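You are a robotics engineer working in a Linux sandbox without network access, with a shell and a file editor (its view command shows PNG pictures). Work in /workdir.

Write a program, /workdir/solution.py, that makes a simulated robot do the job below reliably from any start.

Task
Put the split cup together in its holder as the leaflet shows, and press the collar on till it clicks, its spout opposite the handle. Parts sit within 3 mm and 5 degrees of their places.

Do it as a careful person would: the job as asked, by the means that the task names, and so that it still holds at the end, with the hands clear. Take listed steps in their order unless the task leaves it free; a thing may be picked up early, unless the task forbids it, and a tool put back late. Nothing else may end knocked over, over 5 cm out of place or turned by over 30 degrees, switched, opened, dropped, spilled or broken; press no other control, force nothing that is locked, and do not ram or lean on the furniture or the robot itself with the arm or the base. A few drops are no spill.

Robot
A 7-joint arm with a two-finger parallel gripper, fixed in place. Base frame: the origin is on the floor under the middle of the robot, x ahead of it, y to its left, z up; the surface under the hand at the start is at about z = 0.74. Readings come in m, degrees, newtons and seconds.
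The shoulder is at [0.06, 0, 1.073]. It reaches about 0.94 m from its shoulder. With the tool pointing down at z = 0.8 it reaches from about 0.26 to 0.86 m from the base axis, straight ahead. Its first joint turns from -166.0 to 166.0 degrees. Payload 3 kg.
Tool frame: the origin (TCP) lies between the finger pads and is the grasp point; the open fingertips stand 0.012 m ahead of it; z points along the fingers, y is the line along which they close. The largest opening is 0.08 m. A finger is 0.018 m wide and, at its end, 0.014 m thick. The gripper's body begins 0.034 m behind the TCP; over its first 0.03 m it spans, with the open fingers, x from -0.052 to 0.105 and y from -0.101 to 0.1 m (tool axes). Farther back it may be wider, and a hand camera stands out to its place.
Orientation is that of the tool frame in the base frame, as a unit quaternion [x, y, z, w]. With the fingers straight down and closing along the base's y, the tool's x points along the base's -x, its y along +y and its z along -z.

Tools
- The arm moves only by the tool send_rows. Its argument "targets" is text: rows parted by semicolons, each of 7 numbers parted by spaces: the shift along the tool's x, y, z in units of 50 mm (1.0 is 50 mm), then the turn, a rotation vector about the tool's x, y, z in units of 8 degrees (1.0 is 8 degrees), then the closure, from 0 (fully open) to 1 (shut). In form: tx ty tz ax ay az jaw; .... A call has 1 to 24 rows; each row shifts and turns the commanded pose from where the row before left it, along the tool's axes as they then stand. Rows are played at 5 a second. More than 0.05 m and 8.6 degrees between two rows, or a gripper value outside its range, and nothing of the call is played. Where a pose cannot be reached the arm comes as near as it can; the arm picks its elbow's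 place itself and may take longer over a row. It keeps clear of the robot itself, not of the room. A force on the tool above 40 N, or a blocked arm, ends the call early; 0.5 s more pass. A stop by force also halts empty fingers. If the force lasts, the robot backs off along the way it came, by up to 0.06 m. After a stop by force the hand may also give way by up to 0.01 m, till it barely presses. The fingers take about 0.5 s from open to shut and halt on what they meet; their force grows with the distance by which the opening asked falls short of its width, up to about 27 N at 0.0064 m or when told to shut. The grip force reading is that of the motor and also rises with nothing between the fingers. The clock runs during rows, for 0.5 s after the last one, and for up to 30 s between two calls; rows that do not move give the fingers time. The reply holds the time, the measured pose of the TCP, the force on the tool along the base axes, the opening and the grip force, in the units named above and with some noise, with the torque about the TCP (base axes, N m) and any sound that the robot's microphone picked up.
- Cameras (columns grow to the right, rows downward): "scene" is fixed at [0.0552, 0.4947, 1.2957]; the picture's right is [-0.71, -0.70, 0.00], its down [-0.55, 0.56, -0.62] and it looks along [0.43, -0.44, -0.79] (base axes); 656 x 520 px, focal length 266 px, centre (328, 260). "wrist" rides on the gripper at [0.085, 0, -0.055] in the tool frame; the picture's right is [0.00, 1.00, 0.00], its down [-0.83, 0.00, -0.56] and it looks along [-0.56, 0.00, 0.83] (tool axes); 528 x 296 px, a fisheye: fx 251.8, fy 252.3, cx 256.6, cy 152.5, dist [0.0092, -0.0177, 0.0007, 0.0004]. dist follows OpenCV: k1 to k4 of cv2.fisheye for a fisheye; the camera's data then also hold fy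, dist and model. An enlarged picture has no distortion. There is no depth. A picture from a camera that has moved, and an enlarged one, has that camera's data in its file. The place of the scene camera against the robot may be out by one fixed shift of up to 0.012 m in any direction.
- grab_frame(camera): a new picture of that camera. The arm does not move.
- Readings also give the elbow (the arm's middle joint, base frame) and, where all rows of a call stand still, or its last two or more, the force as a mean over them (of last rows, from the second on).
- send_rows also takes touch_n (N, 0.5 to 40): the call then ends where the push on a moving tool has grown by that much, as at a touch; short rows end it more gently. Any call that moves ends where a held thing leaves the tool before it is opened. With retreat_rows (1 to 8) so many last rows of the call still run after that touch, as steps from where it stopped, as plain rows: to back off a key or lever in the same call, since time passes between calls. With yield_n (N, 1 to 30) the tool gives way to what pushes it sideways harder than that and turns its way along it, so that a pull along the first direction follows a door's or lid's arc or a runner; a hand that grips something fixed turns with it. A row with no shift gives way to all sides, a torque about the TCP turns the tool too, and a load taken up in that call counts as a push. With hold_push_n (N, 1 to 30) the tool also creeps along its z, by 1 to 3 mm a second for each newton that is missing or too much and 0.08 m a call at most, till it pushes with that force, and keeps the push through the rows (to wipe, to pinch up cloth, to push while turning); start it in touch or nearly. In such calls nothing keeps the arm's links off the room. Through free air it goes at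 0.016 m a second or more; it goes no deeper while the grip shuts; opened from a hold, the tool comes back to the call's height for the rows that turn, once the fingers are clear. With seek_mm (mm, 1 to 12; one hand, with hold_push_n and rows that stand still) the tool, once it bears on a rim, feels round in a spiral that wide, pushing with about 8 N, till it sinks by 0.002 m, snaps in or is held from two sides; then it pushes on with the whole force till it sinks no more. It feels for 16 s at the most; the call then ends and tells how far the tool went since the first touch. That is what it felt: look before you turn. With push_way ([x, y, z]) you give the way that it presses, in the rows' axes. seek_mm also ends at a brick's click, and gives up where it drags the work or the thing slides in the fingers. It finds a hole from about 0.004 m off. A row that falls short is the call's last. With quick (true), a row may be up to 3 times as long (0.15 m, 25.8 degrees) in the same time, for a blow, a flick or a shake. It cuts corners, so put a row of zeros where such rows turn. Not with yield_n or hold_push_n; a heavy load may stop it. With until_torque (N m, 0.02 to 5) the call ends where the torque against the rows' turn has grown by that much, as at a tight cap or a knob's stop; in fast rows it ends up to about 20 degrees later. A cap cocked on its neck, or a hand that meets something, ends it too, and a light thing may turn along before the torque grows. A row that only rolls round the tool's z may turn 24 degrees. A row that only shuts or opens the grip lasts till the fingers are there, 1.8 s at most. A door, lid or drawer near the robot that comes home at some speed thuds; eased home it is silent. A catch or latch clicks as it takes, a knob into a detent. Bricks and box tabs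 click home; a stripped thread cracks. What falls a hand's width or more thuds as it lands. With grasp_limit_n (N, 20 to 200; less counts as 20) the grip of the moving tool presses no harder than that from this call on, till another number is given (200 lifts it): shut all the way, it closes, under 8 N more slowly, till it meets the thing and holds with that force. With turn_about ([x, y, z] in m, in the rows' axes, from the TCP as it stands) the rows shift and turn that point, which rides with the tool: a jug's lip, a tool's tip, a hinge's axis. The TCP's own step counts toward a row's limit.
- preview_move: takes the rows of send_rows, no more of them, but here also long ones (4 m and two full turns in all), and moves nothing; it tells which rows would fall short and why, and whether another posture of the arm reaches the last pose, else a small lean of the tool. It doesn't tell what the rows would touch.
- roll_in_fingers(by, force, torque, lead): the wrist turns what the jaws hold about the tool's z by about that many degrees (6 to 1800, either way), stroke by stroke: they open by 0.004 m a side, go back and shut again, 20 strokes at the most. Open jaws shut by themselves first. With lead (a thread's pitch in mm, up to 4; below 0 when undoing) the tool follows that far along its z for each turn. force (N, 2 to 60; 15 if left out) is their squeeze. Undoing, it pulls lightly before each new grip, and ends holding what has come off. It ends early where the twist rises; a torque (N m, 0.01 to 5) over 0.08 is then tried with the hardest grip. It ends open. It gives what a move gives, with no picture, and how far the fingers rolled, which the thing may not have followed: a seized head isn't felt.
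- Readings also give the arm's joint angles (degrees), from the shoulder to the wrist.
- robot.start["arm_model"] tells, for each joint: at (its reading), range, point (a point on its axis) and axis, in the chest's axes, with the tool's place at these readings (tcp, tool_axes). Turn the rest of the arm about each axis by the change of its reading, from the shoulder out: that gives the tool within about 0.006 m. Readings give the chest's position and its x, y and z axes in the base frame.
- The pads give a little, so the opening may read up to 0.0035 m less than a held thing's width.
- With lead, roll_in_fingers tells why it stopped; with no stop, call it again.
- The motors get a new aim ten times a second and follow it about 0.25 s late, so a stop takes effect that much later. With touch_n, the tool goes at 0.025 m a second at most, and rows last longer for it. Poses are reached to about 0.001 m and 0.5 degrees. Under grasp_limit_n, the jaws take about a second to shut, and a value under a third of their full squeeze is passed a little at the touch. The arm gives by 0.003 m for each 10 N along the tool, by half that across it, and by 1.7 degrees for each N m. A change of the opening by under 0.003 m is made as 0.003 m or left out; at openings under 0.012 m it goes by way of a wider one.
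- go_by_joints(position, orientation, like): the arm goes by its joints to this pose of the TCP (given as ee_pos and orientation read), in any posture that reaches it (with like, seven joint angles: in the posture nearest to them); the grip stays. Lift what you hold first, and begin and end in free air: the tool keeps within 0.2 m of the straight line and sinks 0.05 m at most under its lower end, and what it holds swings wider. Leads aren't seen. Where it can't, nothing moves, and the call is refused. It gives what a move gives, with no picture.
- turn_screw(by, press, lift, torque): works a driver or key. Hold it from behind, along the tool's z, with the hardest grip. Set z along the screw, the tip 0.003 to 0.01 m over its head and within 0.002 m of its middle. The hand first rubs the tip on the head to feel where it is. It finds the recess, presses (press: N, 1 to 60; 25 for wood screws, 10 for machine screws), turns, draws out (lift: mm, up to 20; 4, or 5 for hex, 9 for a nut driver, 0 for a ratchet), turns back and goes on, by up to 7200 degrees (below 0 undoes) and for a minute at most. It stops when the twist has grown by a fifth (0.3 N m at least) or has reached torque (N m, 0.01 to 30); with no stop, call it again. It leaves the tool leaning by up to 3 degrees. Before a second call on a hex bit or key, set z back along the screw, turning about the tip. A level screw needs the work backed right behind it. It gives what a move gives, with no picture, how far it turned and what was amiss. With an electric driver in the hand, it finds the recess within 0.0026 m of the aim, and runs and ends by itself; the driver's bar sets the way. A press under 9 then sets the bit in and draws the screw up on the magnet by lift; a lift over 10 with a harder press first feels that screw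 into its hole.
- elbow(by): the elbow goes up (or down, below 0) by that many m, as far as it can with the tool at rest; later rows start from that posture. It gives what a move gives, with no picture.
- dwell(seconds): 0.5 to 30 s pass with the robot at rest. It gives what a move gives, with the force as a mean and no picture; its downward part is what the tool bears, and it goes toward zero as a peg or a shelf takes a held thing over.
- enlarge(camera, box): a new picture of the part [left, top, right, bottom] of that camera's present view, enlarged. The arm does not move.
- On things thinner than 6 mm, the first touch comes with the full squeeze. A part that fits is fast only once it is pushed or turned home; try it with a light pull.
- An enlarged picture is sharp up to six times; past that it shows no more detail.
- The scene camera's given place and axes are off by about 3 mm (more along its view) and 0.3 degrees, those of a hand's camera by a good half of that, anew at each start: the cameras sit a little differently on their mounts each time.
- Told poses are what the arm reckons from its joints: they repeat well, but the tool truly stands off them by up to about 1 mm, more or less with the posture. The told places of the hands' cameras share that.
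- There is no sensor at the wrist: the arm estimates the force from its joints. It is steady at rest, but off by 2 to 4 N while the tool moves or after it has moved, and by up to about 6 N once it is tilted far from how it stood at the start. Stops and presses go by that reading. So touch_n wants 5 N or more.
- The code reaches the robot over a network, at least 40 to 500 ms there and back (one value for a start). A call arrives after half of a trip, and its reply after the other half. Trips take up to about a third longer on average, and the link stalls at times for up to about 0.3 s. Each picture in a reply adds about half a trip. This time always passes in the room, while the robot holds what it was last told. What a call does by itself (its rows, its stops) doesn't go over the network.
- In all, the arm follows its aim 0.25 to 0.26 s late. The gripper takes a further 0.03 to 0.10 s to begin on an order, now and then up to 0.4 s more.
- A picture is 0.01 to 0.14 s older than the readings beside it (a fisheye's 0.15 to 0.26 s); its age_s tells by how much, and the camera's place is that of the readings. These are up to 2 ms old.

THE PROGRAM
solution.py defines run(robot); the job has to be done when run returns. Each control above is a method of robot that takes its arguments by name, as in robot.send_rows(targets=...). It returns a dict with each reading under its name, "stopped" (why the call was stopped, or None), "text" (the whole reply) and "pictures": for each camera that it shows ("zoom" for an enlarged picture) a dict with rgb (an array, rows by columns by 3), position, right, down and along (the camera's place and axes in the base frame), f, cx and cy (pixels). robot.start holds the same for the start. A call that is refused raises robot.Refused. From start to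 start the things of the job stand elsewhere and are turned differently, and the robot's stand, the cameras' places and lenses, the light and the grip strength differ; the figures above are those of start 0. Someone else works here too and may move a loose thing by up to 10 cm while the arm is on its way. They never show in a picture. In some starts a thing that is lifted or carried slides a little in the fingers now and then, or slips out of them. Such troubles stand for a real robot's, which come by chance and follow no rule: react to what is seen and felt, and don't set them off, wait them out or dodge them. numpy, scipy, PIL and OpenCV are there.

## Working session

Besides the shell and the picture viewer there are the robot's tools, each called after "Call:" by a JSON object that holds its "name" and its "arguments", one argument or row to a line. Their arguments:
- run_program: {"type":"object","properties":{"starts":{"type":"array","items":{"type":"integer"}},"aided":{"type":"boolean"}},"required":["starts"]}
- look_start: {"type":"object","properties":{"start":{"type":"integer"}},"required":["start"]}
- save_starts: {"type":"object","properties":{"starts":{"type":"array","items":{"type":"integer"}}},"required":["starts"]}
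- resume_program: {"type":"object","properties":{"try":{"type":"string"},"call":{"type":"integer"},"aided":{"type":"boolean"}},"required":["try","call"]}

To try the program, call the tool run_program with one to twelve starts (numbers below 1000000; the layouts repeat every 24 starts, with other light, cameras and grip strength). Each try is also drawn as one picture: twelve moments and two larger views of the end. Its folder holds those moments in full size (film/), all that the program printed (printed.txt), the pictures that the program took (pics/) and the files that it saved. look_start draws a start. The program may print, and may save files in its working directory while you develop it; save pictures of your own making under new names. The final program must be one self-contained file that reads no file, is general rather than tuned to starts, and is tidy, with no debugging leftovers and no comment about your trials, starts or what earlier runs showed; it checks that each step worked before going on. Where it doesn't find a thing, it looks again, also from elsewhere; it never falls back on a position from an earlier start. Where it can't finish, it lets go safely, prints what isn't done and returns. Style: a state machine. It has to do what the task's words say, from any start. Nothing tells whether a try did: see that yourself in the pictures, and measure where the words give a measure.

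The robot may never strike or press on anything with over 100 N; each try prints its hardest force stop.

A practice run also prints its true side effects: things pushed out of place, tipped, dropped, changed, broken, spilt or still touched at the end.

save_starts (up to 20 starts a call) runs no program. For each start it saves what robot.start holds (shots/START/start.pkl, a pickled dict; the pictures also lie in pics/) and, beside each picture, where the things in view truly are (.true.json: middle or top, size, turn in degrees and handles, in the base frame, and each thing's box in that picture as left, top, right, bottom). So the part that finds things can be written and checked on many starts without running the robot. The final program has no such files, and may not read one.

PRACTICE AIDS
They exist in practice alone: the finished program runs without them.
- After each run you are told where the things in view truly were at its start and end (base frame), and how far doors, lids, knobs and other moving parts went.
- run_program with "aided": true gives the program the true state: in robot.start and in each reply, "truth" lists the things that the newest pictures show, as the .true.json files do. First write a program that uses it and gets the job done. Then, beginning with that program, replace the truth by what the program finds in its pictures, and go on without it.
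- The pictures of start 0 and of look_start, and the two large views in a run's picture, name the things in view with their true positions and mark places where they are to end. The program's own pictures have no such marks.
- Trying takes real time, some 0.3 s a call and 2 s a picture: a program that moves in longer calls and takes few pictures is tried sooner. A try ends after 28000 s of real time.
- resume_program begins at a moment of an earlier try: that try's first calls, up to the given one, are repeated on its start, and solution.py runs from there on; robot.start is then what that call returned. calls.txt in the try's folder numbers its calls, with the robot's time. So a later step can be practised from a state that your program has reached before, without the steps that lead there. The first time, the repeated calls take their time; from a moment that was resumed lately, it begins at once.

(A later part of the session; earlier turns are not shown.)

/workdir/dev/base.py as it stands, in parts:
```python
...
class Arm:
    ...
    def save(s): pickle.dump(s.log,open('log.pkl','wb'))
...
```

View /workdir/runs/084_start409/film.png

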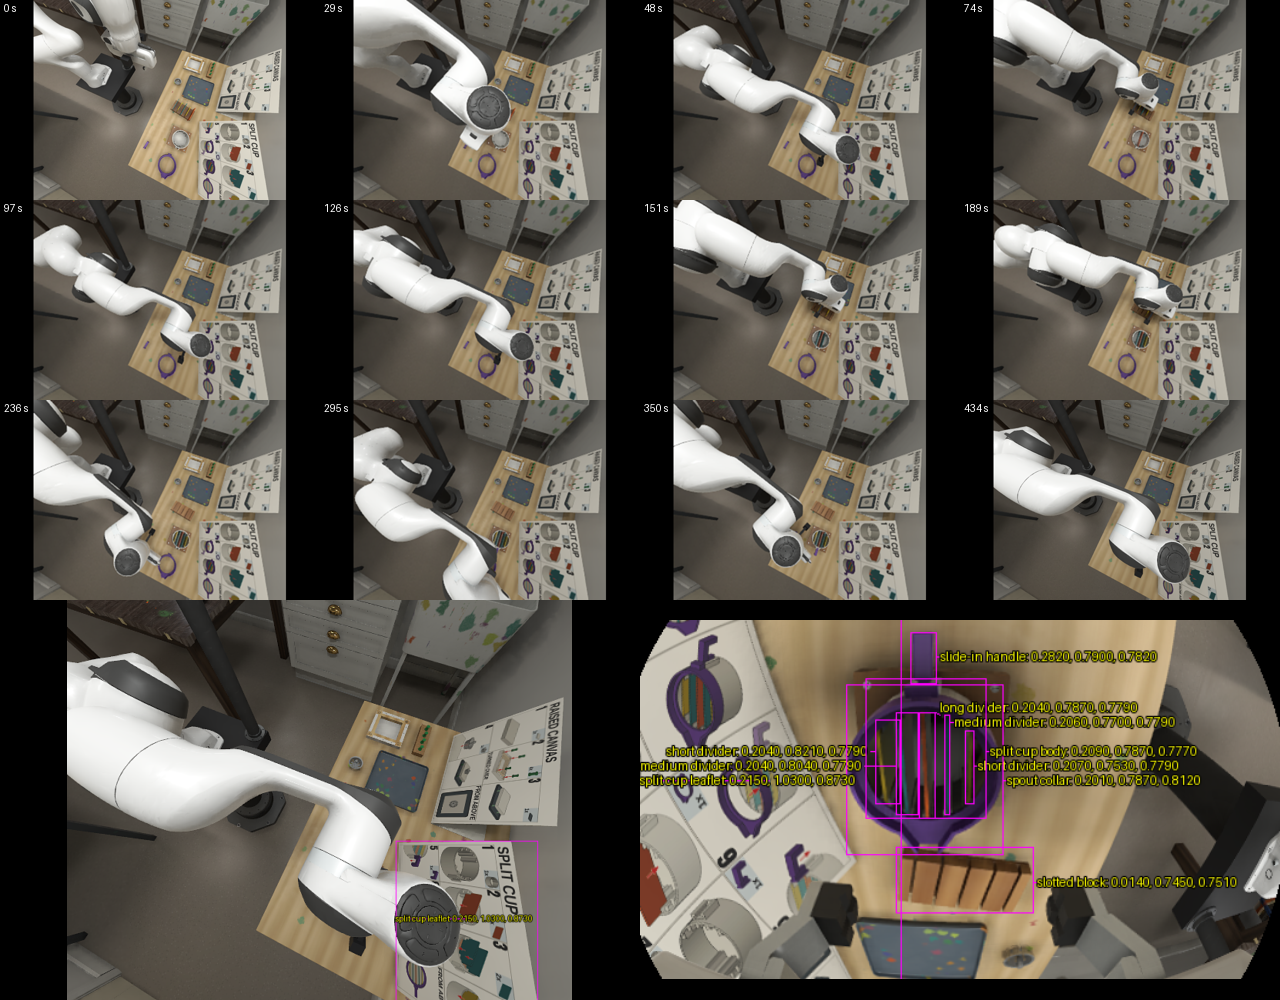

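View /workdir/runs/085_start423/film.png

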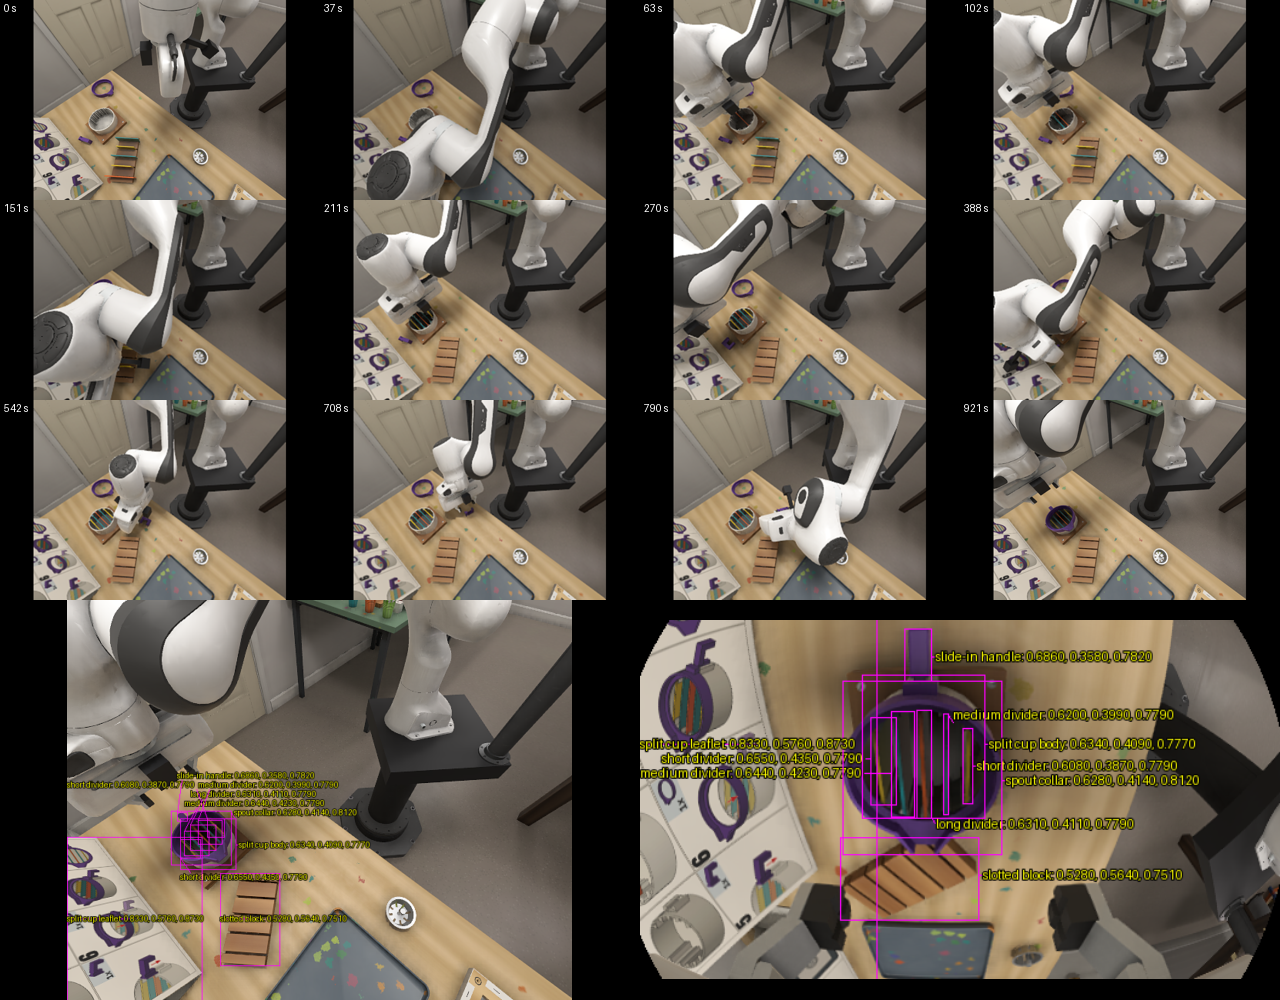

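```bash
cd /workdir && ls runs/085_start423 && cat runs/085_start423/printed.txt | head; head -c 1500 runs/085_start423/calls.txt; ls runs/085_start423/pics | wc -l; for d in runs/084_start* runs/085_start*; do echo $d $(wc -l < $d/printed.txt) $(grep -c -i -E "left the tool|thud" $d/calls.txt); done
```

```text
calls.txt
film
film.png
pics
printed.txt
solution.py
Done: the dividers and the handle are in their seats, and the collar has clicked.
1 2.7 s send_rows
2 3.9 s go_by_joints
3 4.1 s grab_frame
4 5.4 s send_rows
5 5.6 s grab_frame
6 5.9 s grab_frame
7 8.3 s send_rows
8 8.5 s enlarge
9 12.2 s send_rows
10 12.4 s enlarge
11 18.1 s send_rows
12 19.5 s send_rows
13 19.7 s enlarge
14 21.2 s send_rows
15 21.4 s enlarge
16 25.7 s send_rows
17 25.9 s grab_frame
18 29.5 s send_rows
19 29.7 s enlarge
20 32.1 s send_rows
21 35.6 s send_rows
22 37.0 s send_rows
23 37.2 s enlarge
24 39.0 s send_rows
25 40.5 s send_rows
26 40.7 s enlarge
27 42.0 s send_rows
28 47.1 s send_rows
29 47.3 s enlarge
30 47.7 s enlarge
31 49.0 s send_rows
32 51.7 s send_rows
33 52.8 s send_rows
34 53.9 s send_rows
35 57.8 s send_rows
36 59.1 s send_rows
37 60.4 s send_rows
38 61.5 s send_rows
39 62.8 s send_rows
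40 64.0 s send_rows
41 64.2 s enlarge
42 68.5 s send_rows
43 68.7 s grab_frame
44 71.7 s send_rows
45 72.0 s enlarge
46 74.7 s send_rows
47 78.4 s send_rows
48 79.5 s send_rows
49 79.8 s enlarge
50 81.7 s send_rows
51 83.2 s send_rows
52 83.4 s enlarge
53 88.6 s send_rows
54 88.9 s enlarge
55 89.3 s enlarge
56 90.5 s send_rows
57 93.2 s send_rows
58 96.1 s send_rows
59 97.4 s send_rows
60 98.7 s send_rows
61 99.8 s send_rows
62 100.9 s send_rows
63 102.2 s send_rows
64 102.4 s enlarge
65 106.8 s send_rows
66 107.0 s grab_frame
67 110.4 s send_rows
68 110.6 s enlarge
69 113.3 s send_rows
70 116.8 s send_rows
71 117.9 s send_rows
72 118.1 s enlarge
73 120.0 s send_rows
74 121.5 s send_rows
75 121.7 s enlarge
76 127.0 s send_rows
77 127.2 s 222
runs/084_start400 1 0
runs/084_start401 1 0
runs/084_start402 1 0
runs/084_start403 1 0
runs/084_start404 1 0
runs/084_start405 1 0
runs/084_start406 1 0
runs/084_start407 1 0
runs/084_start408 1 0
runs/084_start409 1 0
runs/084_start410 1 0
runs/084_start411 1 0
runs/085_start412 1 0
runs/085_start413 1 0
runs/085_start414 1 0
runs/085_start415 1 0
runs/085_start416 1 0
runs/085_start417 1 0
runs/085_start418 1 0
runs/085_start419 1 0
runs/085_start420 1 0
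runs/085_start421 1 0
runs/085_start422 1 0
runs/085_start423 1 0
```

```bash
cd /workdir && sed -n 1130,1440p solution.py
```

```text
    # Azimuth, distance from the shoulder's axis, height and yaw: off the mast, over the shoulder and to the front.
    WAY_ROUND_MAST = [(130, 0.53, 1.1, 20), (150, 0.5, 1.2, 90), (170, 0.42, 1.28, 130), (175, 0.25, 1.32, 140),
                      (175, 0.08, 1.32, 130), (60, 0.15, 1.32, 80), (70, 0.45, 1.1, 70)]
    NUDGES = [(0, 0), (0, 0), (1, 0), (-1, 0), (0, 1), (0, -1), (2, 1), (-2, -1), (2, -1), (-2, 1), (0, 2), (0, -2)]

    def __init__(self, robot):
        self.arm = Arm(robot)
        self.todo, self.done = parts_in_order(), []
        self.hints = self.places_to_look(robot.start)
        self.cup = self.around = self.sighting = self.plan = self.hold = None
        self.turn_to_next()

    def turn_to_next(self):
        """Forgets what concerned the last part."""
        self.home = False       # whether the part has been felt or heard to reach its seat
        self.too_far = False    # whether, from where it stands, the arm could only bring it there aslant
        self.visits, self.failed_grips, self.false_sightings, self.tight_spots = Counter(), [], [], []

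    @property
    def part(self):
        return self.todo[0]

    @property
    def elusive(self):
        """Whether the handle or the collar had better be moved first, as the usual grips fail or don't reach."""
        return (len(self.failed_grips) > 2 or self.too_far) and not isinstance(self.part, Divider)

    def run(self):
        state = self.get_ready
        while state:
            self.visits[state] += 1
            try:
                state = state() if self.visits[state] <= self.MOST_VISITS else self.give_up()
            except (Mishap, self.arm.robot.Refused):
                state = self.recover

    # -------- the cup

    @staticmethod
    def places_to_look(start):
        """Where the first pictures show the cup, then places all round the robot's front."""
        spots = [spot_cup(View(picture, white_of(picture))) for picture in start["pictures"].values()]
        ahead = azimuth(np.array(start["ee_pos"]))
        arc = [SHOULDER + 0.62 * heading(np.clip(ahead + by, -105, 105)) for by in (0, 35, -35, 70, -70)]
        return [spot for spot in spots if spot is not None] + arc

    def overlook(self, spot, beyond=0.0, left=0.0):
        """Takes the camera high above a spot of the table, or a little off it."""
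        spot = spot + beyond * heading(azimuth(spot)) + left * heading(azimuth(spot) + 90)
        self.arm.travel(at_height(downward(spot - 0.14 * heading(azimuth(spot)), azimuth(spot)), TABLE_Z + 0.28))
        if abs(self.arm.joints[2]) > 75:
            self.arm.unwind(self.arm.tool)

    def view_cup(self, yaw, back=0.0):
        """A close picture of the cup and of the place of its handle, looking along a yaw."""
        middle = self.cup[:3, 3]
        self.arm.travel(downward(middle + 0.085 * UP - 0.02 * heading(azimuth(middle)) - back * heading(yaw), yaw))
        solids = [*CUP_BODY, place(Handle.seat, np.vstack(HANDLE_SHAPE))] if back else CUP_BODY
        return self.arm.look(solids, self.cup, 0.022)

    def get_ready(self):
        """Frees the arm if it begins behind the mast of its stand."""
        def station(side, distance, z, yaw):
            return at_height(downward(SHOULDER + distance * heading(side), yaw), z)

        if abs(azimuth(self.arm.tool[:3, 3])) < 90 or self.arm.can_go(station(40, 0.45, 1.05, 40)):
            return self.survey
        for waypoint in self.WAY_ROUND_MAST:
            with suppress(Mishap):
                self.arm.go(station(*waypoint))
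        return self.get_ready

    def survey(self):
        """Looks for the cup from above the next likely place."""
        if not self.hints:
            return self.give_up
        self.overlook(self.hints.pop(0))
        self.arm.unwind(self.arm.tool)
        spot = spot_cup(self.arm.look())
        if spot is not None:
            self.overlook(spot)
            self.arm.white = white_of(self.arm.picture())
            spot = spot_cup(self.arm.look())
        if spot is None:
            return self.survey
        self.cup = pose(spot)
        return self.gauge

    def gauge(self):
        """Measures the rim from three sides, which gives the cup's place and the camera's in the hand."""
        arm, views, turns, rims = self.arm, [], [], []
        for by in (0, -90, 90):
            views.append(self.view_cup(azimuth(self.cup[:3, 3]) + by))
            rim, support = fit_rim(views[-1], fit_rim(views[-1], self.cup, 14, 3)[0], 4, 3)
            if support < 0.6:
                return self.survey
            self.cup = at_height(pose(rim[:3, 3]), RIM_Z)
            turns.append(arm.tool[:3, :3])
            rims.append(rim[:3, 3] - RIM_Z * UP)
        unknowns = np.vstack([np.c_[np.eye(3)[:, :2], -rotation] for rotation in turns])
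        x, y, *offset = np.linalg.lstsq(unknowns, np.concatenate(rims), rcond=None)[0]
        if length(unknowns @ [x, y, *offset] - np.concatenate(rims)) > 3 * MM:
            return self.survey
        arm.mount = arm.mount + offset
        for view, rotation in zip(views, turns):
            view.origin = view.origin + rotation @ offset
        self.cup = pose((x, y, RIM_Z), turn(z=spot_slot(views, (x, y, RIM_Z))))
        return self.inspect

    def remeasure_cup(self, view):
        """The cup has a little play in its holder. Keeps what is known of it where it doesn't show well."""
        rim, support = fit_rim(view, self.cup, 2, 0.3)
        if support > 0.7:
            self.cup = pose((*rim[:2, 3], RIM_Z), self.cup[:3, :3])

    def view_slot(self):
        """A close picture from the side of the handle's slot, on which the cup's yaw is measured anew as well."""
        view = self.view_cup(bearing(-self.cup[:3, 0]), back=0.025)
        if self.hold is not None:
            view = view.without(self.part.shape, self.arm.tool @ self.hold)
        if Collar().seating(view, self.cup) == MISSING:
            self.remeasure_cup(view)
            bare = Handle().seating(view, self.cup) == MISSING
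            slot = view if bare else view.without(HANDLE_SHAPE, self.cup @ Handle.seat)
            turned, support = fit_slot(slot, self.cup, 5)
            self.cup = turned if support > 0.65 else self.cup
        return view

    def inspect(self):
        """Looks into the cup and turns to the first part that isn't in its seat."""
        view = self.view_slot()
        while self.todo:
            seating = self.part.seating(view, self.cup, self.home)
            if seating == MISSING:
                self.home = False
                return self.find
            if seating == ENTERED:
                if isinstance(self.part, Collar):
                    return self.press
                return self.search if self.visits[self.push_home] % 3 == 2 else self.push_home
            self.done.append(self.todo.pop(0))
            self.turn_to_next()
        return self.finish

    # -------- taking a part

    def apart(self, view):
        """A view without the one other part that has the colour of the handle or of the collar."""
        if isinstance(self.part, Collar):
            return view.without(HANDLE_SHAPE, self.cup @ Handle.seat)
        collar = Collar().sight(view) if isinstance(self.part, Handle) else None
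        return view.without(COLLAR_SHAPE, collar.pose) if collar and collar.score > 0.6 else view

    def sight_part(self, view, expected=None):
        return self.part.sight(self.apart(view).without(CUP_BODY, self.cup), expected)

    def find(self):
        """Looks for the part from high above, from one place after another."""
        if self.part.astray or self.elusive:
            return self.search
        for beyond, left in self.LOOKOUTS:
            self.overlook(self.cup[:3, 3], beyond, left)
            view = self.arm.look()
            for false in self.false_sightings[:-1]:
                view = view.without(false.rest.shape, false.pose)
            self.sighting = self.sight_part(view)
            if self.sighting and self.sighting.score > 0.4:
                return self.approach
        self.false_sightings = []
        return self.search

    def obstacles(self):
        """Points on what stands in the hand's way: the cup, its holder and the parts fitted so far."""
        side = np.linspace(-68, 68, 15)
        holder = [(x, y, -50) for x in side for y in side if np.hypot(x, y) > 53]
        fitted = [place(part.seat, part.marks()) for part in self.done]
        return place(self.cup, np.vstack([*CUP_RIM, *SLOT_BLOCK, np.array(holder) * MM, *fitted]))

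    def drawbacks(self, plan):
        """What speaks against a plan, want of room aside."""
        take, put = plan.take, plan.put
        failures = sum(length(change_between(take, tool)) < 6 for tool in self.failed_grips)
        way = length(change_between(take, self.arm.tool))
        return strain(take) + strain(put) + plan.grip.drawback + 2 * failures + way / 300

    def reachable(self, plan):
        """Whether the arm, from its present posture, would get to both ends of a plan."""
        take, put = plan.tool, within_reach(plan.put)
        way = [self.arm.aim, take, at_height(take, HOVER_Z), at_height(put, HOVER_Z), put]
        legs = [path_between(start, end, 1) for start, end in zip(way, way[1:])]
        return self.arm.can_go(*(step for leg in legs for step in reversed(leg[::-10])))

    def plans(self, stand, grips):
        """The plans for fitting the part; first the one that is easiest for the arm and has most room for the hand."""
        part, obstacles = self.part, self.obstacles()

        def cost(plan):
            return self.drawbacks(plan) + 400 * max(0.012 - clearance(plan.tool, plan.grip.opening, obstacles), 0)

        seat = self.cup @ part.seat
        return sorted((Plan(spun(stand, yaw), grip, seat) for grip in grips for yaw in part.alike), key=cost)

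    def approach(self):
        """Hovers over the part and looks closely, till it is where the hand expects it."""
        arm, part, last = self.arm, self.part, self.sighting
        self.plan = first = self.plans(last.upright, part.grips)[0]
        arm.opening = first.grip.opening
        arm.travel(first.hover)
        self.sighting = self.sight_part(arm.look(part.shape, last.pose, 0.025), last.middle)
        if not self.sighting or self.sighting.score < 0.55:
            part.astray = len(self.false_sightings) == 2
            self.false_sightings.append(last)
            self.failed_grips.append(first.take)
            return self.find
        self.plan = self.plans(self.sighting.upright, part.grips)[0]
        self.too_far = tilt_of(within_reach(self.plan.put)) > 8 and not self.visits[self.set_down]
        if self.elusive:
            return self.search
        miss = change_between(first.hover, self.plan.hover)
        return self.approach if length(miss[:3]) > 12 or length(miss[3:]) > 12 else self.grasp

    def holding(self):
        """Whether the fingers stand as far apart as the part is wide."""
        return -3 * MM < self.arm.width - self.plan.grip.width < 1.3 * MM and self.arm.width > 0.8 * MM

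    def let_go(self):
        """Opens the fingers and draws them back."""
        self.hold = None
        self.arm.set_opening(self.plan.grip.opening)
        self.arm.go(advanced(self.arm.aim, -0.03))
        self.arm.rise(HOVER_Z)

    def grasp(self):
        """Lowers the open fingers around the part, unless they touch something on the way."""
        arm, tool = self.arm, self.plan.tool
        arm.opening = self.plan.grip.opening
        arm.go(advanced(tool, min(tool[2, 3] - HOVER_Z + 0.01, -0.03)))
        arm.go(tool, step=0.005, touch=TOUCH_N)
        return self.pinch if arm.tool[2, 3] < tool[2, 3] + 2.5 * MM else self.back_off

    def close_on_part(self):
        """Shuts the fingers. Tells whether they hold the part."""
        self.hold = self.plan.grip.squeezed(inverse(self.arm.tool) @ self.plan.stand)
        self.arm.set_opening(0)
        return self.holding()

    def pinch(self):
        """Shuts the fingers, and makes sure that they hold the part as planned."""
        part = self.part
        if not self.close_on_part() or self.measure_hold(part.grip_spread, part.grip_spread, GRIP_ERRORS) < 0.25:
            return self.back_off
        self.hold = self.plan.grip.squeezed(self.hold)
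        part.astray = True
        return self.lift

    def back_off(self):
        """Leaves a grip that didn't work, so that another is tried."""
        self.failed_grips.append(self.plan.take)
        self.let_go()
        return self.find

    def measure_hold(self, spread, wider_spread, shifts):
        """Measures the part in the fingers, where it may be off by one of the shifts. Tells how well it showed."""
        arm, part = self.arm, self.part
        corners = np.vstack(part.shape)
        view = arm.look([corners, corners - 0.025 * UP], arm.tool @ self.hold, 0.006)
        twisted = [arm.tool @ spun(self.hold, yaw) for yaw in part.twists]
        found, support = best_fit(view, part.held_shape, part.colour, twisted, spread, 2.5)
        slid = [arm.tool @ shifted(self.hold, shift) for shift in shifts]
        elsewhere = best_fit(view, part.held_shape, part.colour, slid, wider_spread)
        if elsewhere[1] > support + 0.08:
            found, support = elsewhere
        if support > LEAST_SUPPORT:
            self.hold = part.settled(inverse(arm.tool) @ found, self.plan.grip)
        return support

    def measure_slide(self):
        return self.measure_hold(self.part.held_spread, self.part.slid_spread, SLIDES) > LEAST_SUPPORT

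    def measure_elsewhere(self):
        """Measures the held part a quarter turn round the cup, where nothing of its own colour may lie behind it."""
        here, middle = self.arm.aim, self.cup[:3, 3]
        quarter = np.copysign(90, azimuth(middle) + np.mean(EASY_YAWS) - yaw_and_tilt(here)[0])
        self.arm.go(shifted(turned_about(here, turn(z=quarter), middle), 0.02 * UP))
        shows = self.measure_slide()
        self.arm.go(at_height(here, max(here[2, 3], self.carry_height())))
        return shows

    def carry_height(self):
        """The tool's height at which the held part is clear of the cup and of the other parts."""
        lowest = place(self.arm.tool @ self.hold, np.vstack(self.part.shape))[:, 2].min()
        return self.arm.tool[2, 3] + RIM_Z + CARRY_GAP - lowest

    def lift(self):
        """Lifts the part, and checks that it has come along and hasn't slid too far."""
        self.arm.go(advanced(self.arm.aim, -0.025), step=0.008)
        self.arm.rise(self.carry_height())
        self.measure_slide()
        if not self.holding():
            return self.recover
        return self.align if self.part.overlap(self.hold) > self.part.least_overlap else self.put_back

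    def put_down(self, where):
        """Lowers the held part till it rests at a pose, and lets go."""
        tool = within_reach(where @ inverse(self.hold), where[:3, 3])
        self.arm.rise(self.carry_height())
        self.arm.go(at_height(tool, max(self.carry_height(), tool[2, 3] + 0.03)))
        self.arm.go(shifted(tool, 0.03 * UP), step=0.01, touch=TOUCH_N)
        self.arm.go(shifted(tool, -1 * MM * UP), step=0.002, touch=TOUCH_N, pressing=True)
        self.let_go()
```

```bash
cd /workdir && sed -n 1440,1720p solution.py
```

```text
    def put_back(self):
        """Sets a part that is badly held down where it stood, to take it anew."""
        self.put_down(self.plan.stand)
        return self.find

    # -------- a part that has gone astray

    def at_cup(self, point):
        """Whether a point lies in or over the cup."""
        return length((point - self.cup[:3, 3])[:2]) < 53 * MM

    def stray_spots(self, view):
        """Where the part's colour shows, other than on parts that stand as they should; in the cup first."""
        part, view, middle = self.part, self.apart(view), self.cup[:3, 3]
        for other in self.done:
            view = view.without(other.shape, self.cup @ other.seat) if other.name == part.name else view
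        in_cup = view.share(part.colour, view.draw(CUP_BODY, self.cup)[0] * ~view.hidden) > 0.03
        view = view.without(CUP_BODY, self.cup)
        tidy = part.sight(view) if isinstance(part, Divider) else None
        if tidy and tidy.score > 0.75:
            view = view.without(part.shape, tidy.pose)
        spots = [view.on_level(pixel, BLOCK_Z) for pixel in patches(view, part.colour, part.least_stray_area, 0.15)]
        return [middle - 0.01 * UP] * in_cup + sorted(spots, key=lambda spot: length(spot - middle))

    def study(self, spot):
        """Close views of a spot from three sides, without the cup where it stands in the way."""
        views, frame, middle = [], [box((-65, 65), (-65, 65), (-20, 30))], self.cup[:3, 3]
        for yaw in azimuth(spot) + np.array([-90, 0, 100]):
            self.arm.travel(downward((*(spot - 0.02 * heading(yaw))[:2], RIM_Z + 0.1), yaw))
            view = self.apart(self.arm.look(frame, pose(spot)))
            behind_cup = (spot - middle)[:2] @ (view.origin - middle)[:2] < 0
            views.append(view.without(CUP_BODY, self.cup) if behind_cup else view)
        return views

    def loose_parts(self, overview):
        """Points on the parts that wait for their turn."""
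        overview = overview.without(CUP_BODY, self.cup)
        views, points = {self.part.colour: overview.without(self.part.shape, self.sighting.pose)}, []
        for other in reversed(self.todo[1:]):
            view = views.get(other.colour, overview)
            found = other.sight(view)
            if found and found.score > 0.45:
                points.append(place(found.upright, other.marks()))
                views[other.colour] = view.without(other.shape, found.pose)
        return points

    def search(self):
        """Looks for a part that doesn't stand as it was laid out."""
        self.visits[self.push_home], studied = 0, []
        for beyond, left in self.LOOKOUTS[:4]:
            self.overlook(self.cup[:3, 3], beyond, left)
            overview = self.arm.look()
            for spot in self.stray_spots(overview):
                if length(spot - self.cup[:3, 3]) > 0.4 or any(length(spot - other) < 0.035 for other in studied):
                    continue
                studied.append(spot)
                views = self.study(spot)
                likely = self.part.fallen_into(self.cup) if self.at_cup(spot) else []
                self.sighting = self.part.sight_anyhow(views, spot, likely)
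                if self.sighting.score < (0.47 if likely else 0.55):
                    continue
                self.part.astray = self.sighting.rest is not self.part.rest or self.elusive
                if self.part.astray:
                    obstacles = np.vstack([self.obstacles(), *self.loose_parts(overview)])
                    self.around = Surroundings(obstacles, [overview, *views], self.sighting, self.cup)
                    return self.size_up
                if not isinstance(self.part, Divider):
                    return self.approach
        self.part.astray, self.too_far, self.failed_grips = False, False, []
        return self.find

    def size_up(self):
        """Chooses how to get at a stray part."""
        part, around = self.part, self.around

        def cost(plan):
            return (self.drawbacks(plan) + tilt_of(plan.take) / 20 + 10 * around.crowding(plan.take, plan.grip.opening)
                    + 1500 * max(-2 * MM - around.room(plan), 0))

        plans = part.rescues(self.sighting.pose, self.cup, around.bare_spot())
        plans = sorted((plan for plan in plans if tilt_of(plan.take) < 70), key=cost)
        if not plans:
            return self.search
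        self.plan = next(filter(self.reachable, plans[:20]), plans[0])
        by_its_faces = self.plan.grip.width < 0.01
        hemmed_in = around.room(self.plan) < -3.5 * MM or len(self.failed_grips) > (2 if by_its_faces else 0)
        if self.at_cup(self.sighting.middle) or not hemmed_in:
            return self.salvage
        standing = sum(isinstance(other, Divider) and not other.astray for other in self.todo)
        if standing and self.sighting.middle[2] < BLOCK_Z + 0.01:
            # It can only be got at once the dividers that still stand in the block are out of the hand's way.
            self.todo.insert(standing, self.todo.pop(0))
            self.turn_to_next()
            return self.find
        return self.drag

    def drag(self):
        """Presses on a part that lies propped or hemmed in, and draws it out onto bare table."""
        arm, face = self.arm, place(self.sighting.pose, self.part.marks())
        plans = self.part.rescues(self.sighting.pose, self.cup, self.around.bare_spot())
        tool, shift = self.around.way_out(face, plans, self.tight_spots, self.failed_grips)
        arm.opening, top = 0, face[:, 2].max()
        arm.travel(at_height(tool, RIM_Z + 0.08))
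        if not arm.go(at_height(tool, top + 0.025), step=0.005, touch=TOUCH_N):
            arm.go(at_height(tool, TABLE_Z + FINGERTIP), step=0.003, touch=7, pressing=True)
        if TABLE_Z + above_table(arm.tool, 0) > top + 4 * MM:
            # The hand bears on something else, which must not be drawn away.
            self.failed_grips.append(tool)
        else:
            arm.draw_along(shift, push=7)
            self.tight_spots.append(self.sighting.middle)
            self.failed_grips = []
        arm.rise(HOVER_Z)
        return self.search

    def salvage(self):
        """Grips a stray part as it lies, with the fingertips just off what it lies on."""
        arm, tool = self.arm, self.plan.tool
        arm.opening = self.plan.grip.opening
        arm.travel(at_height(advanced(tool, -0.04), RIM_Z + 0.1))
        if arm.go(advanced(tool, -0.04), step=0.01, touch=TOUCH_N):
            return self.back_off
        arm.go(advanced(tool, 4 * MM), step=0.0022, touch=7, pressing=True)
        arm.go(advanced(arm.tool, -0.5 * MM))
        if (tool[:3, 3] - arm.tool[:3, 3]) @ tool[:3, 2] > 4.5 * MM or not self.close_on_part():
            return self.back_off
        arm.go(advanced(arm.aim, -0.03), step=0.006)
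        return self.set_down

    def set_down(self):
        """Lays a stray part where the plan has it go."""
        self.put_down(self.plan.goal)
        self.failed_grips, self.too_far = [], False
        flat_on_cup = self.plan.goal[2, 3] > RIM_Z - 0.01 and self.plan.grip.width > 0.05
        return self.scoop if flat_on_cup else self.search

    def scoop(self):
        """Takes the divider by the edge that juts out over the cup, stands it on the rim and grips it squarely."""
        arm, part, flat = self.arm, self.part, self.plan.goal
        raised = part.raised(flat)
        plans = self.plans(raised, [replace(part.grips[1], opening=40 * MM)])
        plans = list(filter(self.reachable, plans)) or plans
        self.plan = plans[(self.visits[self.scoop] - 1) % len(plans)]
        edge = part.height * UP
        under = shifted(self.plan.tool, place(flat, edge) - place(raised, edge) + 16 * MM * raised[:3, 1])
        arm.opening = self.plan.grip.opening
        arm.rise(RIM_Z + 0.07)
        arm.go(advanced(under, -0.07))
        if arm.go(under, step=0.004, touch=TOUCH_N):
            return self.back_off
        arm.set_opening(30 * MM)
        self.hold, arm.opening = inverse(self.plan.grip.pose), 0
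        with suppress(Mishap):
            arm.go(self.plan.tool, step=0.003, pressing=True)
        return self.stand_up if self.holding() else self.back_off

    def stand_up(self):
        """Stands the divider on the cup's rim and grips it anew, so that it sits squarely in the fingers."""
        arm, raised = self.arm, self.plan.stand
        outward = heading(bearing(raised[:3, 2]))
        upright = pose(self.cup[:3, 3] + 43 * MM * outward, turn(z=bearing(raised[:3, 0])))
        arm.go(shifted(upright @ self.plan.grip.pose, 0.025 * UP), step=0.006)
        arm.lift_elbow()
        arm.go(shifted(arm.aim, -0.04 * UP), step=0.003, touch=6, pressing=True)
        self.plan = Plan(upright, self.part.grips[0], self.plan.goal)
        arm.set_opening(self.plan.grip.opening)
        arm.go(self.plan.tool, step=0.004, touch=TOUCH_N)
        return self.pinch

    # -------- fitting it

    def entry(self):
        """The tool's pose at which the held part just enters, the point that does, and how far to go on."""
        part, jams = self.part, self.visits[self.insert] - 1
        nudge = np.array(self.NUDGES[jams % len(self.NUDGES)] if jams > 0 else (0, 0)) * 0.7 * MM
        entry = self.cup @ shifted(part.seat, np.r_[nudge, part.travel])
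        upright, mouth, depth = entry @ inverse(self.hold), place(entry, part.mouth), part.deepest(self.hold)
        if spare_reach(advanced(upright, depth)) < 0.004:
            depth = min(depth, part.least_depth + 5 * MM)
        return within_reach(upright, mouth, depth), mouth, depth

    def align(self):
        """Carries the part over its seat and measures both once more."""
        arm, part = self.arm, self.part
        arm.rise(self.carry_height())
        if self.visits[self.insert] % 3 == 2:
            self.view_slot()
        above = self.entry()[0]
        arm.go(advanced(above, -CARRY_GAP - (RIM_Z - (above @ self.hold)[2, 3])))
        shows = self.measure_slide() or (self.holding() and self.measure_elsewhere())
        if not self.holding():
            return self.recover
        if not shows:
            self.failed_grips.append(self.plan.take)
            return self.put_back
        self.remeasure_cup(arm.look(CUP_RIM, self.cup).without(part.shape, arm.tool @ self.hold))
        return self.insert

    def insert(self):
        """Leads the part in, and lets go only once it has sunk far enough to stay."""
        arm, part = self.arm, self.part
        tool, mouth, depth = self.entry()
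        arm.go(advanced(tool, -CARRY_GAP))
        for attempt in range(5):
            if attempt:
                arm.go(advanced(tool, -6 * MM))
            if arm.go(advanced(tool, -2.5 * MM), step=0.004, touch=TOUCH_N):
                break
            miss = (place(arm.tool @ self.hold, part.mouth) - mouth) @ tool[:3, :2]
            if length(miss) < part.play:
                break
        arm.go(advanced(tool, depth), step=0.003, touch=TOUCH_N, pressing=True)
        sunk = (place(arm.tool @ self.hold, part.mouth) - mouth) @ tool[:3, 2]
        if sunk < part.least_depth:
            arm.go(advanced(tool, -0.02), step=0.01)
            return self.align
        self.home = isinstance(part, Handle) and sunk > part.travel - 1.5 * MM
        self.let_go()
        return self.inspect

    def push_home(self):
        """Pushes a part that stands proud down with shut fingers."""
        arm, seat = self.arm, self.cup @ self.part.seat
        top = place(seat, self.part.height * UP)
        tool = within_reach(downward(top + FINGERTIP * UP, bearing(-seat[:3, 0])), top)
        arm.opening = 0
        arm.travel(shifted(tool, 0.065 * UP))
        arm.go(shifted(tool, -8 * MM * UP), step=0.004, touch=12, pressing=True)
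        self.home = arm.tool[2, 3] < tool[2, 3] + 2 * MM
        arm.rise(RIM_Z + 0.08)
        return self.inspect

    def press(self):
        """Presses on the collar's ledge, with one finger on either side, a little harder each time till it clicks."""
        arm, ledge = self.arm, place(self.cup @ Collar.seat, 11.5 * MM * UP)
        yaw = azimuth(ledge) + 45 * ((self.visits[self.press] - 1) % 4)
        tool = within_reach(downward(ledge + FINGERTIP * UP, yaw), ledge)
        arm.opening = 71 * MM
        arm.travel(shifted(tool, 0.05 * UP))
        arm.go(shifted(tool, 0.02 * UP))
        arm.go(shifted(tool, -8 * MM * UP), step=0.003, touch=6, pressing=True)
        for stroke in (7, 2, 2, 2, 2):
            if "snap" not in arm.heard:
                arm.go(shifted(arm.aim, -stroke * MM * UP), step=0.002, pressing=True)
        self.home = "snap" in arm.heard
        arm.rise(RIM_Z + 0.08)
        return self.inspect

    # -------- ends and mishaps

    def recover(self):
        """After a blocked move or a slip: backs off, and finds out how things stand."""
        self.arm.get_clear(RIM_Z + 0.08)
        if self.hold is not None and self.holding():
            if np.allclose(self.plan.goal, self.cup @ self.part.seat, atol=0.02):
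                return self.align
            self.failed_grips.append(self.plan.take)
            return self.put_back
        self.hold = None
        return self.survey if self.cup is None else self.inspect

    def finish(self):
        """Takes the hand clear of the finished cup."""
        self.arm.rise(RIM_Z + 0.15)
        print("Done: the dividers and the handle are in their seats, and the collar has clicked.")

    def give_up(self):
        """Sets down what is held, takes the hand clear and tells what is left."""
        with suppress(Mishap, self.arm.robot.Refused):
            if self.hold is not None:
                self.put_back()
        with suppress(Mishap, self.arm.robot.Refused):
            self.arm.rise(RIM_Z + 0.15)
        print("Not done:", ", ".join(part.name for part in self.todo))


def run(robot):
    Job(robot).run()
```

```bash
cd /workdir && awk '$1>=135' runs/085_start423/calls.txt | awk '{printf "%s:%s:%s ", $1,$2,substr($4,1,4)}'; echo; ls runs/085_start423/pics | grep png | tr '\n' ' '
```

```text
135:220.0:enla 136:224.3:send 137:224.5:grab 138:226.9:send 139:227.1:grab 140:231.1:send 141:231.3:enla 142:233.8:send 143:237.7:send 144:239.0:send 145:239.2:enla 146:241.2:send 147:242.7:send 148:243.7:send 149:249.3:send 150:249.5:enla 151:253.8:send 152:254.0:grab 153:256.4:send 154:256.6:grab 155:261.1:send 156:261.3:enla 157:265.6:send 158:265.9:enla 159:270.4:send 160:270.6:enla 161:278.4:prev 162:282.2:send 163:287.6:send 164:291.0:send 165:292.1:send 166:293.2:send 167:294.4:send 168:295.6:send 169:297.0:send 170:302.5:send 171:304.4:send 172:304.6:grab 173:307.0:send 174:307.2:grab 175:311.6:send 176:311.9:enla 177:315.8:send 178:316.0:enla 179:320.0:send 180:320.2:enla 181:327.8:prev 182:340.4:send 183:345.7:send 184:347.7:send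 185:353.2:send 186:354.9:send 187:356.1:send 188:359.1:send 189:359.4:grab 190:363.4:send 191:363.6:enla 192:367.4:send 193:367.6:enla 194:371.7:send 195:371.9:enla 196:378.8:prev 197:382.5:send 198:387.8:send 199:391.8:send 200:392.9:send 201:394.0:send 202:395.1:send 203:396.4:send 204:397.6:send 205:403.1:send 206:405.0:send 207:405.2:grab 208:409.2:send 209:409.4:enla 210:413.2:send 211:413.4:enla 212:417.9:send 213:418.1:enla 214:424.5:prev 215:434.8:send 216:440.1:send 217:442.1:send 218:447.6:send 219:449.1:send 220:450.4:send 221:454.1:send 222:454.3:grab 223:458.3:send 224:458.6:enla 225:462.5:send 226:462.8:enla 227:466.8:send 228:467.0:enla 229:473.2:prev 230:474.9:send 231:480.5:send 232:485.2:send 233:486.5:send 234:487.8:send 235:489.9:send 236:491.4:send 237:496.9:send 238:499.4:send 239:503.2:send 240:507.3:send 241:509.1:send 242:510.5:send 243:512.0:send 244:513.1:send 245:516.6:send 246:516.8:grab 247:520.5:send 248:520.8:enla 249:524.5:send 250:524.8:enla 251:528.8:send 252:529.0:enla 253:535.4:prev 254:536.5:send 255:541.9:send 256:547.0:send 257:548.1:send 258:549.4:send 259:551.3:send 260:552.8:send 261:556.5:send 262:560.3:send 263:564.4:send 264:565.7:send 265:566.8:send 266:568.3:send 267:569.7:send 268:571.8:send 269:572.0:grab 270:575.7:send 271:575.9:enla 272:579.5:send 273:579.8:enla 274:584.0:send 275:584.2:enla 276:590.3:prev 277:595.8:send 278:597.7:send 279:603.3:send 280:608.1:send 281:609.2:send 282:611.0:send 283:613.1:send 284:614.6:send 285:615.7:send 286:621.2:send 287:622.7:send 288:623.0:enla 289:627.1:send 290:627.4:grab 291:631.1:send 292:631.4:enla 293:635.2:send 294:635.4:enla 295:639.6:send 296:639.9:enla 297:645.7:prev 298:649.0:send 299:655.0:send 300:659.7:send 301:660.9:send 302:662.7:send 303:664.6:send 304:666.1:send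 305:670.8:send 306:671.9:send 307:677.6:send 308:678.7:send 309:678.9:enla 310:683.1:send 311:683.4:grab 312:687.1:send 313:687.3:enla 314:691.0:send 315:691.2:enla 316:695.2:send 317:695.4:enla 318:699.7:prev 319:702.0:send 320:707.5:send 321:712.6:send 322:713.7:send 323:715.0:send 324:716.9:send 325:718.5:send 326:724.0:send 327:725.1:send 328:728.9:send 329:733.0:send 330:734.1:send 331:735.4:send 332:737.0:send 333:738.1:send 334:742.0:send 335:742.3:grab 336:746.1:send 337:746.3:enla 338:750.1:send 339:750.3:enla 340:754.5:send 341:754.7:enla 342:760.7:prev 343:766.2:send 344:768.1:send 345:773.6:send 346:778.4:send 347:779.5:send 348:780.8:send 349:782.7:send 350:784.2:send 351:789.9:send 352:791.4:send 353:794.8:send 354:798.9:send 355:800.1:send 356:801.3:send 357:802.8:send 358:803.9:send 359:808.8:send 360:809.0:grab 361:812.8:send 362:813.0:enla 363:816.6:send 364:816.8:enla 365:820.9:send 366:821.1:enla 367:827.7:send 368:827.9:enla 369:830.1:send 370:834.6:send 371:836.0:send 372:836.2:enla 373:838.0:send 374:839.6:send 375:839.8:enla 376:843.8:send 377:844.0:enla 378:844.4:enla 379:845.6:send 380:848.4:send 381:849.5:send 382:850.6:send 383:851.7:send 384:852.8:send 385:856.3:send 386:858.0:send 387:859.4:send 388:860.5:send 389:861.8:send 390:863.3:send 391:863.5:enla 392:867.7:send 393:867.9:grab 394:871.1:send 395:871.3:enla 396:874.0:send 397:878.3:send 398:879.6:send 399:879.8:enla 400:882.0:send 401:883.5:send 402:883.7:enla 403:886.9:send 404:887.1:enla 405:887.8:enla 406:889.0:send 407:891.7:send 408:893.4:send 409:895.1:send 410:896.2:send 411:897.5:send 412:899.6:send 413:899.9:enla 414:904.0:send 415:905.1:send 416:907.4:send 417:909.1:send 418:910.4:send 419:911.8:send 420:913.1:send 421:914.6:send 422:918.5:send 423:918.7:enla 424:920.4:send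 
000_scene.png 000_wrist.png 003_wrist.png 006_wrist.png 007_wrist.png 009_zoom.png 012_zoom.png 016_zoom.png 018_zoom.png 021_wrist.png 023_zoom.png 028_zoom.png 032_zoom.png 036_zoom.png 037_zoom.png 051_zoom.png 054_wrist.png 056_zoom.png 061_zoom.png 065_zoom.png 068_zoom.png 069_zoom.png 080_zoom.png 082_wrist.png 085_zoom.png 090_zoom.png 093_zoom.png 096_zoom.png 097_zoom.png 110_zoom.png 112_wrist.png 115_zoom.png 120_zoom.png 123_zoom.png 126_zoom.png 127_zoom.png 137_zoom.png 139_wrist.png 142_zoom.png 146_zoom.png 150_zoom.png 152_zoom.png 153_zoom.png 163_zoom.png 166_wrist.png 168_wrist.png 170_zoom.png 175_zoom.png 180_zoom.png 183_wrist.png 185_wrist.png 187_zoom.png 189_zoom.png 192_zoom.png 206_wrist.png 208_wrist.png 210_zoom.png 212_zoom.png 214_zoom.png 225_wrist.png 227_zoom.png 230_zoom.png 232_zoom.png 245_wrist.png 248_zoom.png 250_zoom.png 252_zoom.png 262_wrist.png 265_zoom.png 267_zoom.png 269_zoom.png 289_wrist.png 291_zoom.png 293_zoom.png 295_zoom.png 314_wrist.png 316_zoom.png 318_zoom.png 320_zoom.png 334_zoom.png 336_wrist.png 338_zoom.png 341_zoom.png 343_zoom.png 357_zoom.png 359_wrist.png 361_zoom.png 363_zoom.png 365_zoom.png 384_wrist.png 387_zoom.png 389_zoom.png 391_zoom.png 411_wrist.png 413_zoom.png 415_zoom.png 417_zoom.png 419_zoom.png 424_zoom.png 427_zoom.png 429_zoom.png 430_zoom.png 443_zoom.png 445_wrist.png 447_zoom.png 452_zoom.png 455_zoom.png 457_zoom.png 458_zoom.png 466_zoom.png 476_zoom.png 
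```

```bash
cd /workdir && python3 - <<'E'
from PIL import Image, ImageDraw
import glob,os
fs=sorted(glob.glob('runs/085_start423/pics/*.png'))
sel=[f for f in fs if 166<=int(os.path.basename(f)[:3])<=419 and 'zoom' in f]
print(len(sel))
W,H=210,160
cols=8
im=Image.new('RGB',(cols*W,((len(sel)+cols-1)//cols)*H))
for i,f in enumerate(sel):
    a=Image.open(f).convert('RGB'); a.thumbnail((W,H)); im.paste(a,((i%cols)*W,(i//cols)*H))
    ImageDraw.Draw(im).text(((i%cols)*W+2,(i//cols)*H+2),os.path.basename(f)[:3],fill=(255,0,0))
im.save('tmp/m423.png')
E
```

```text
39
```

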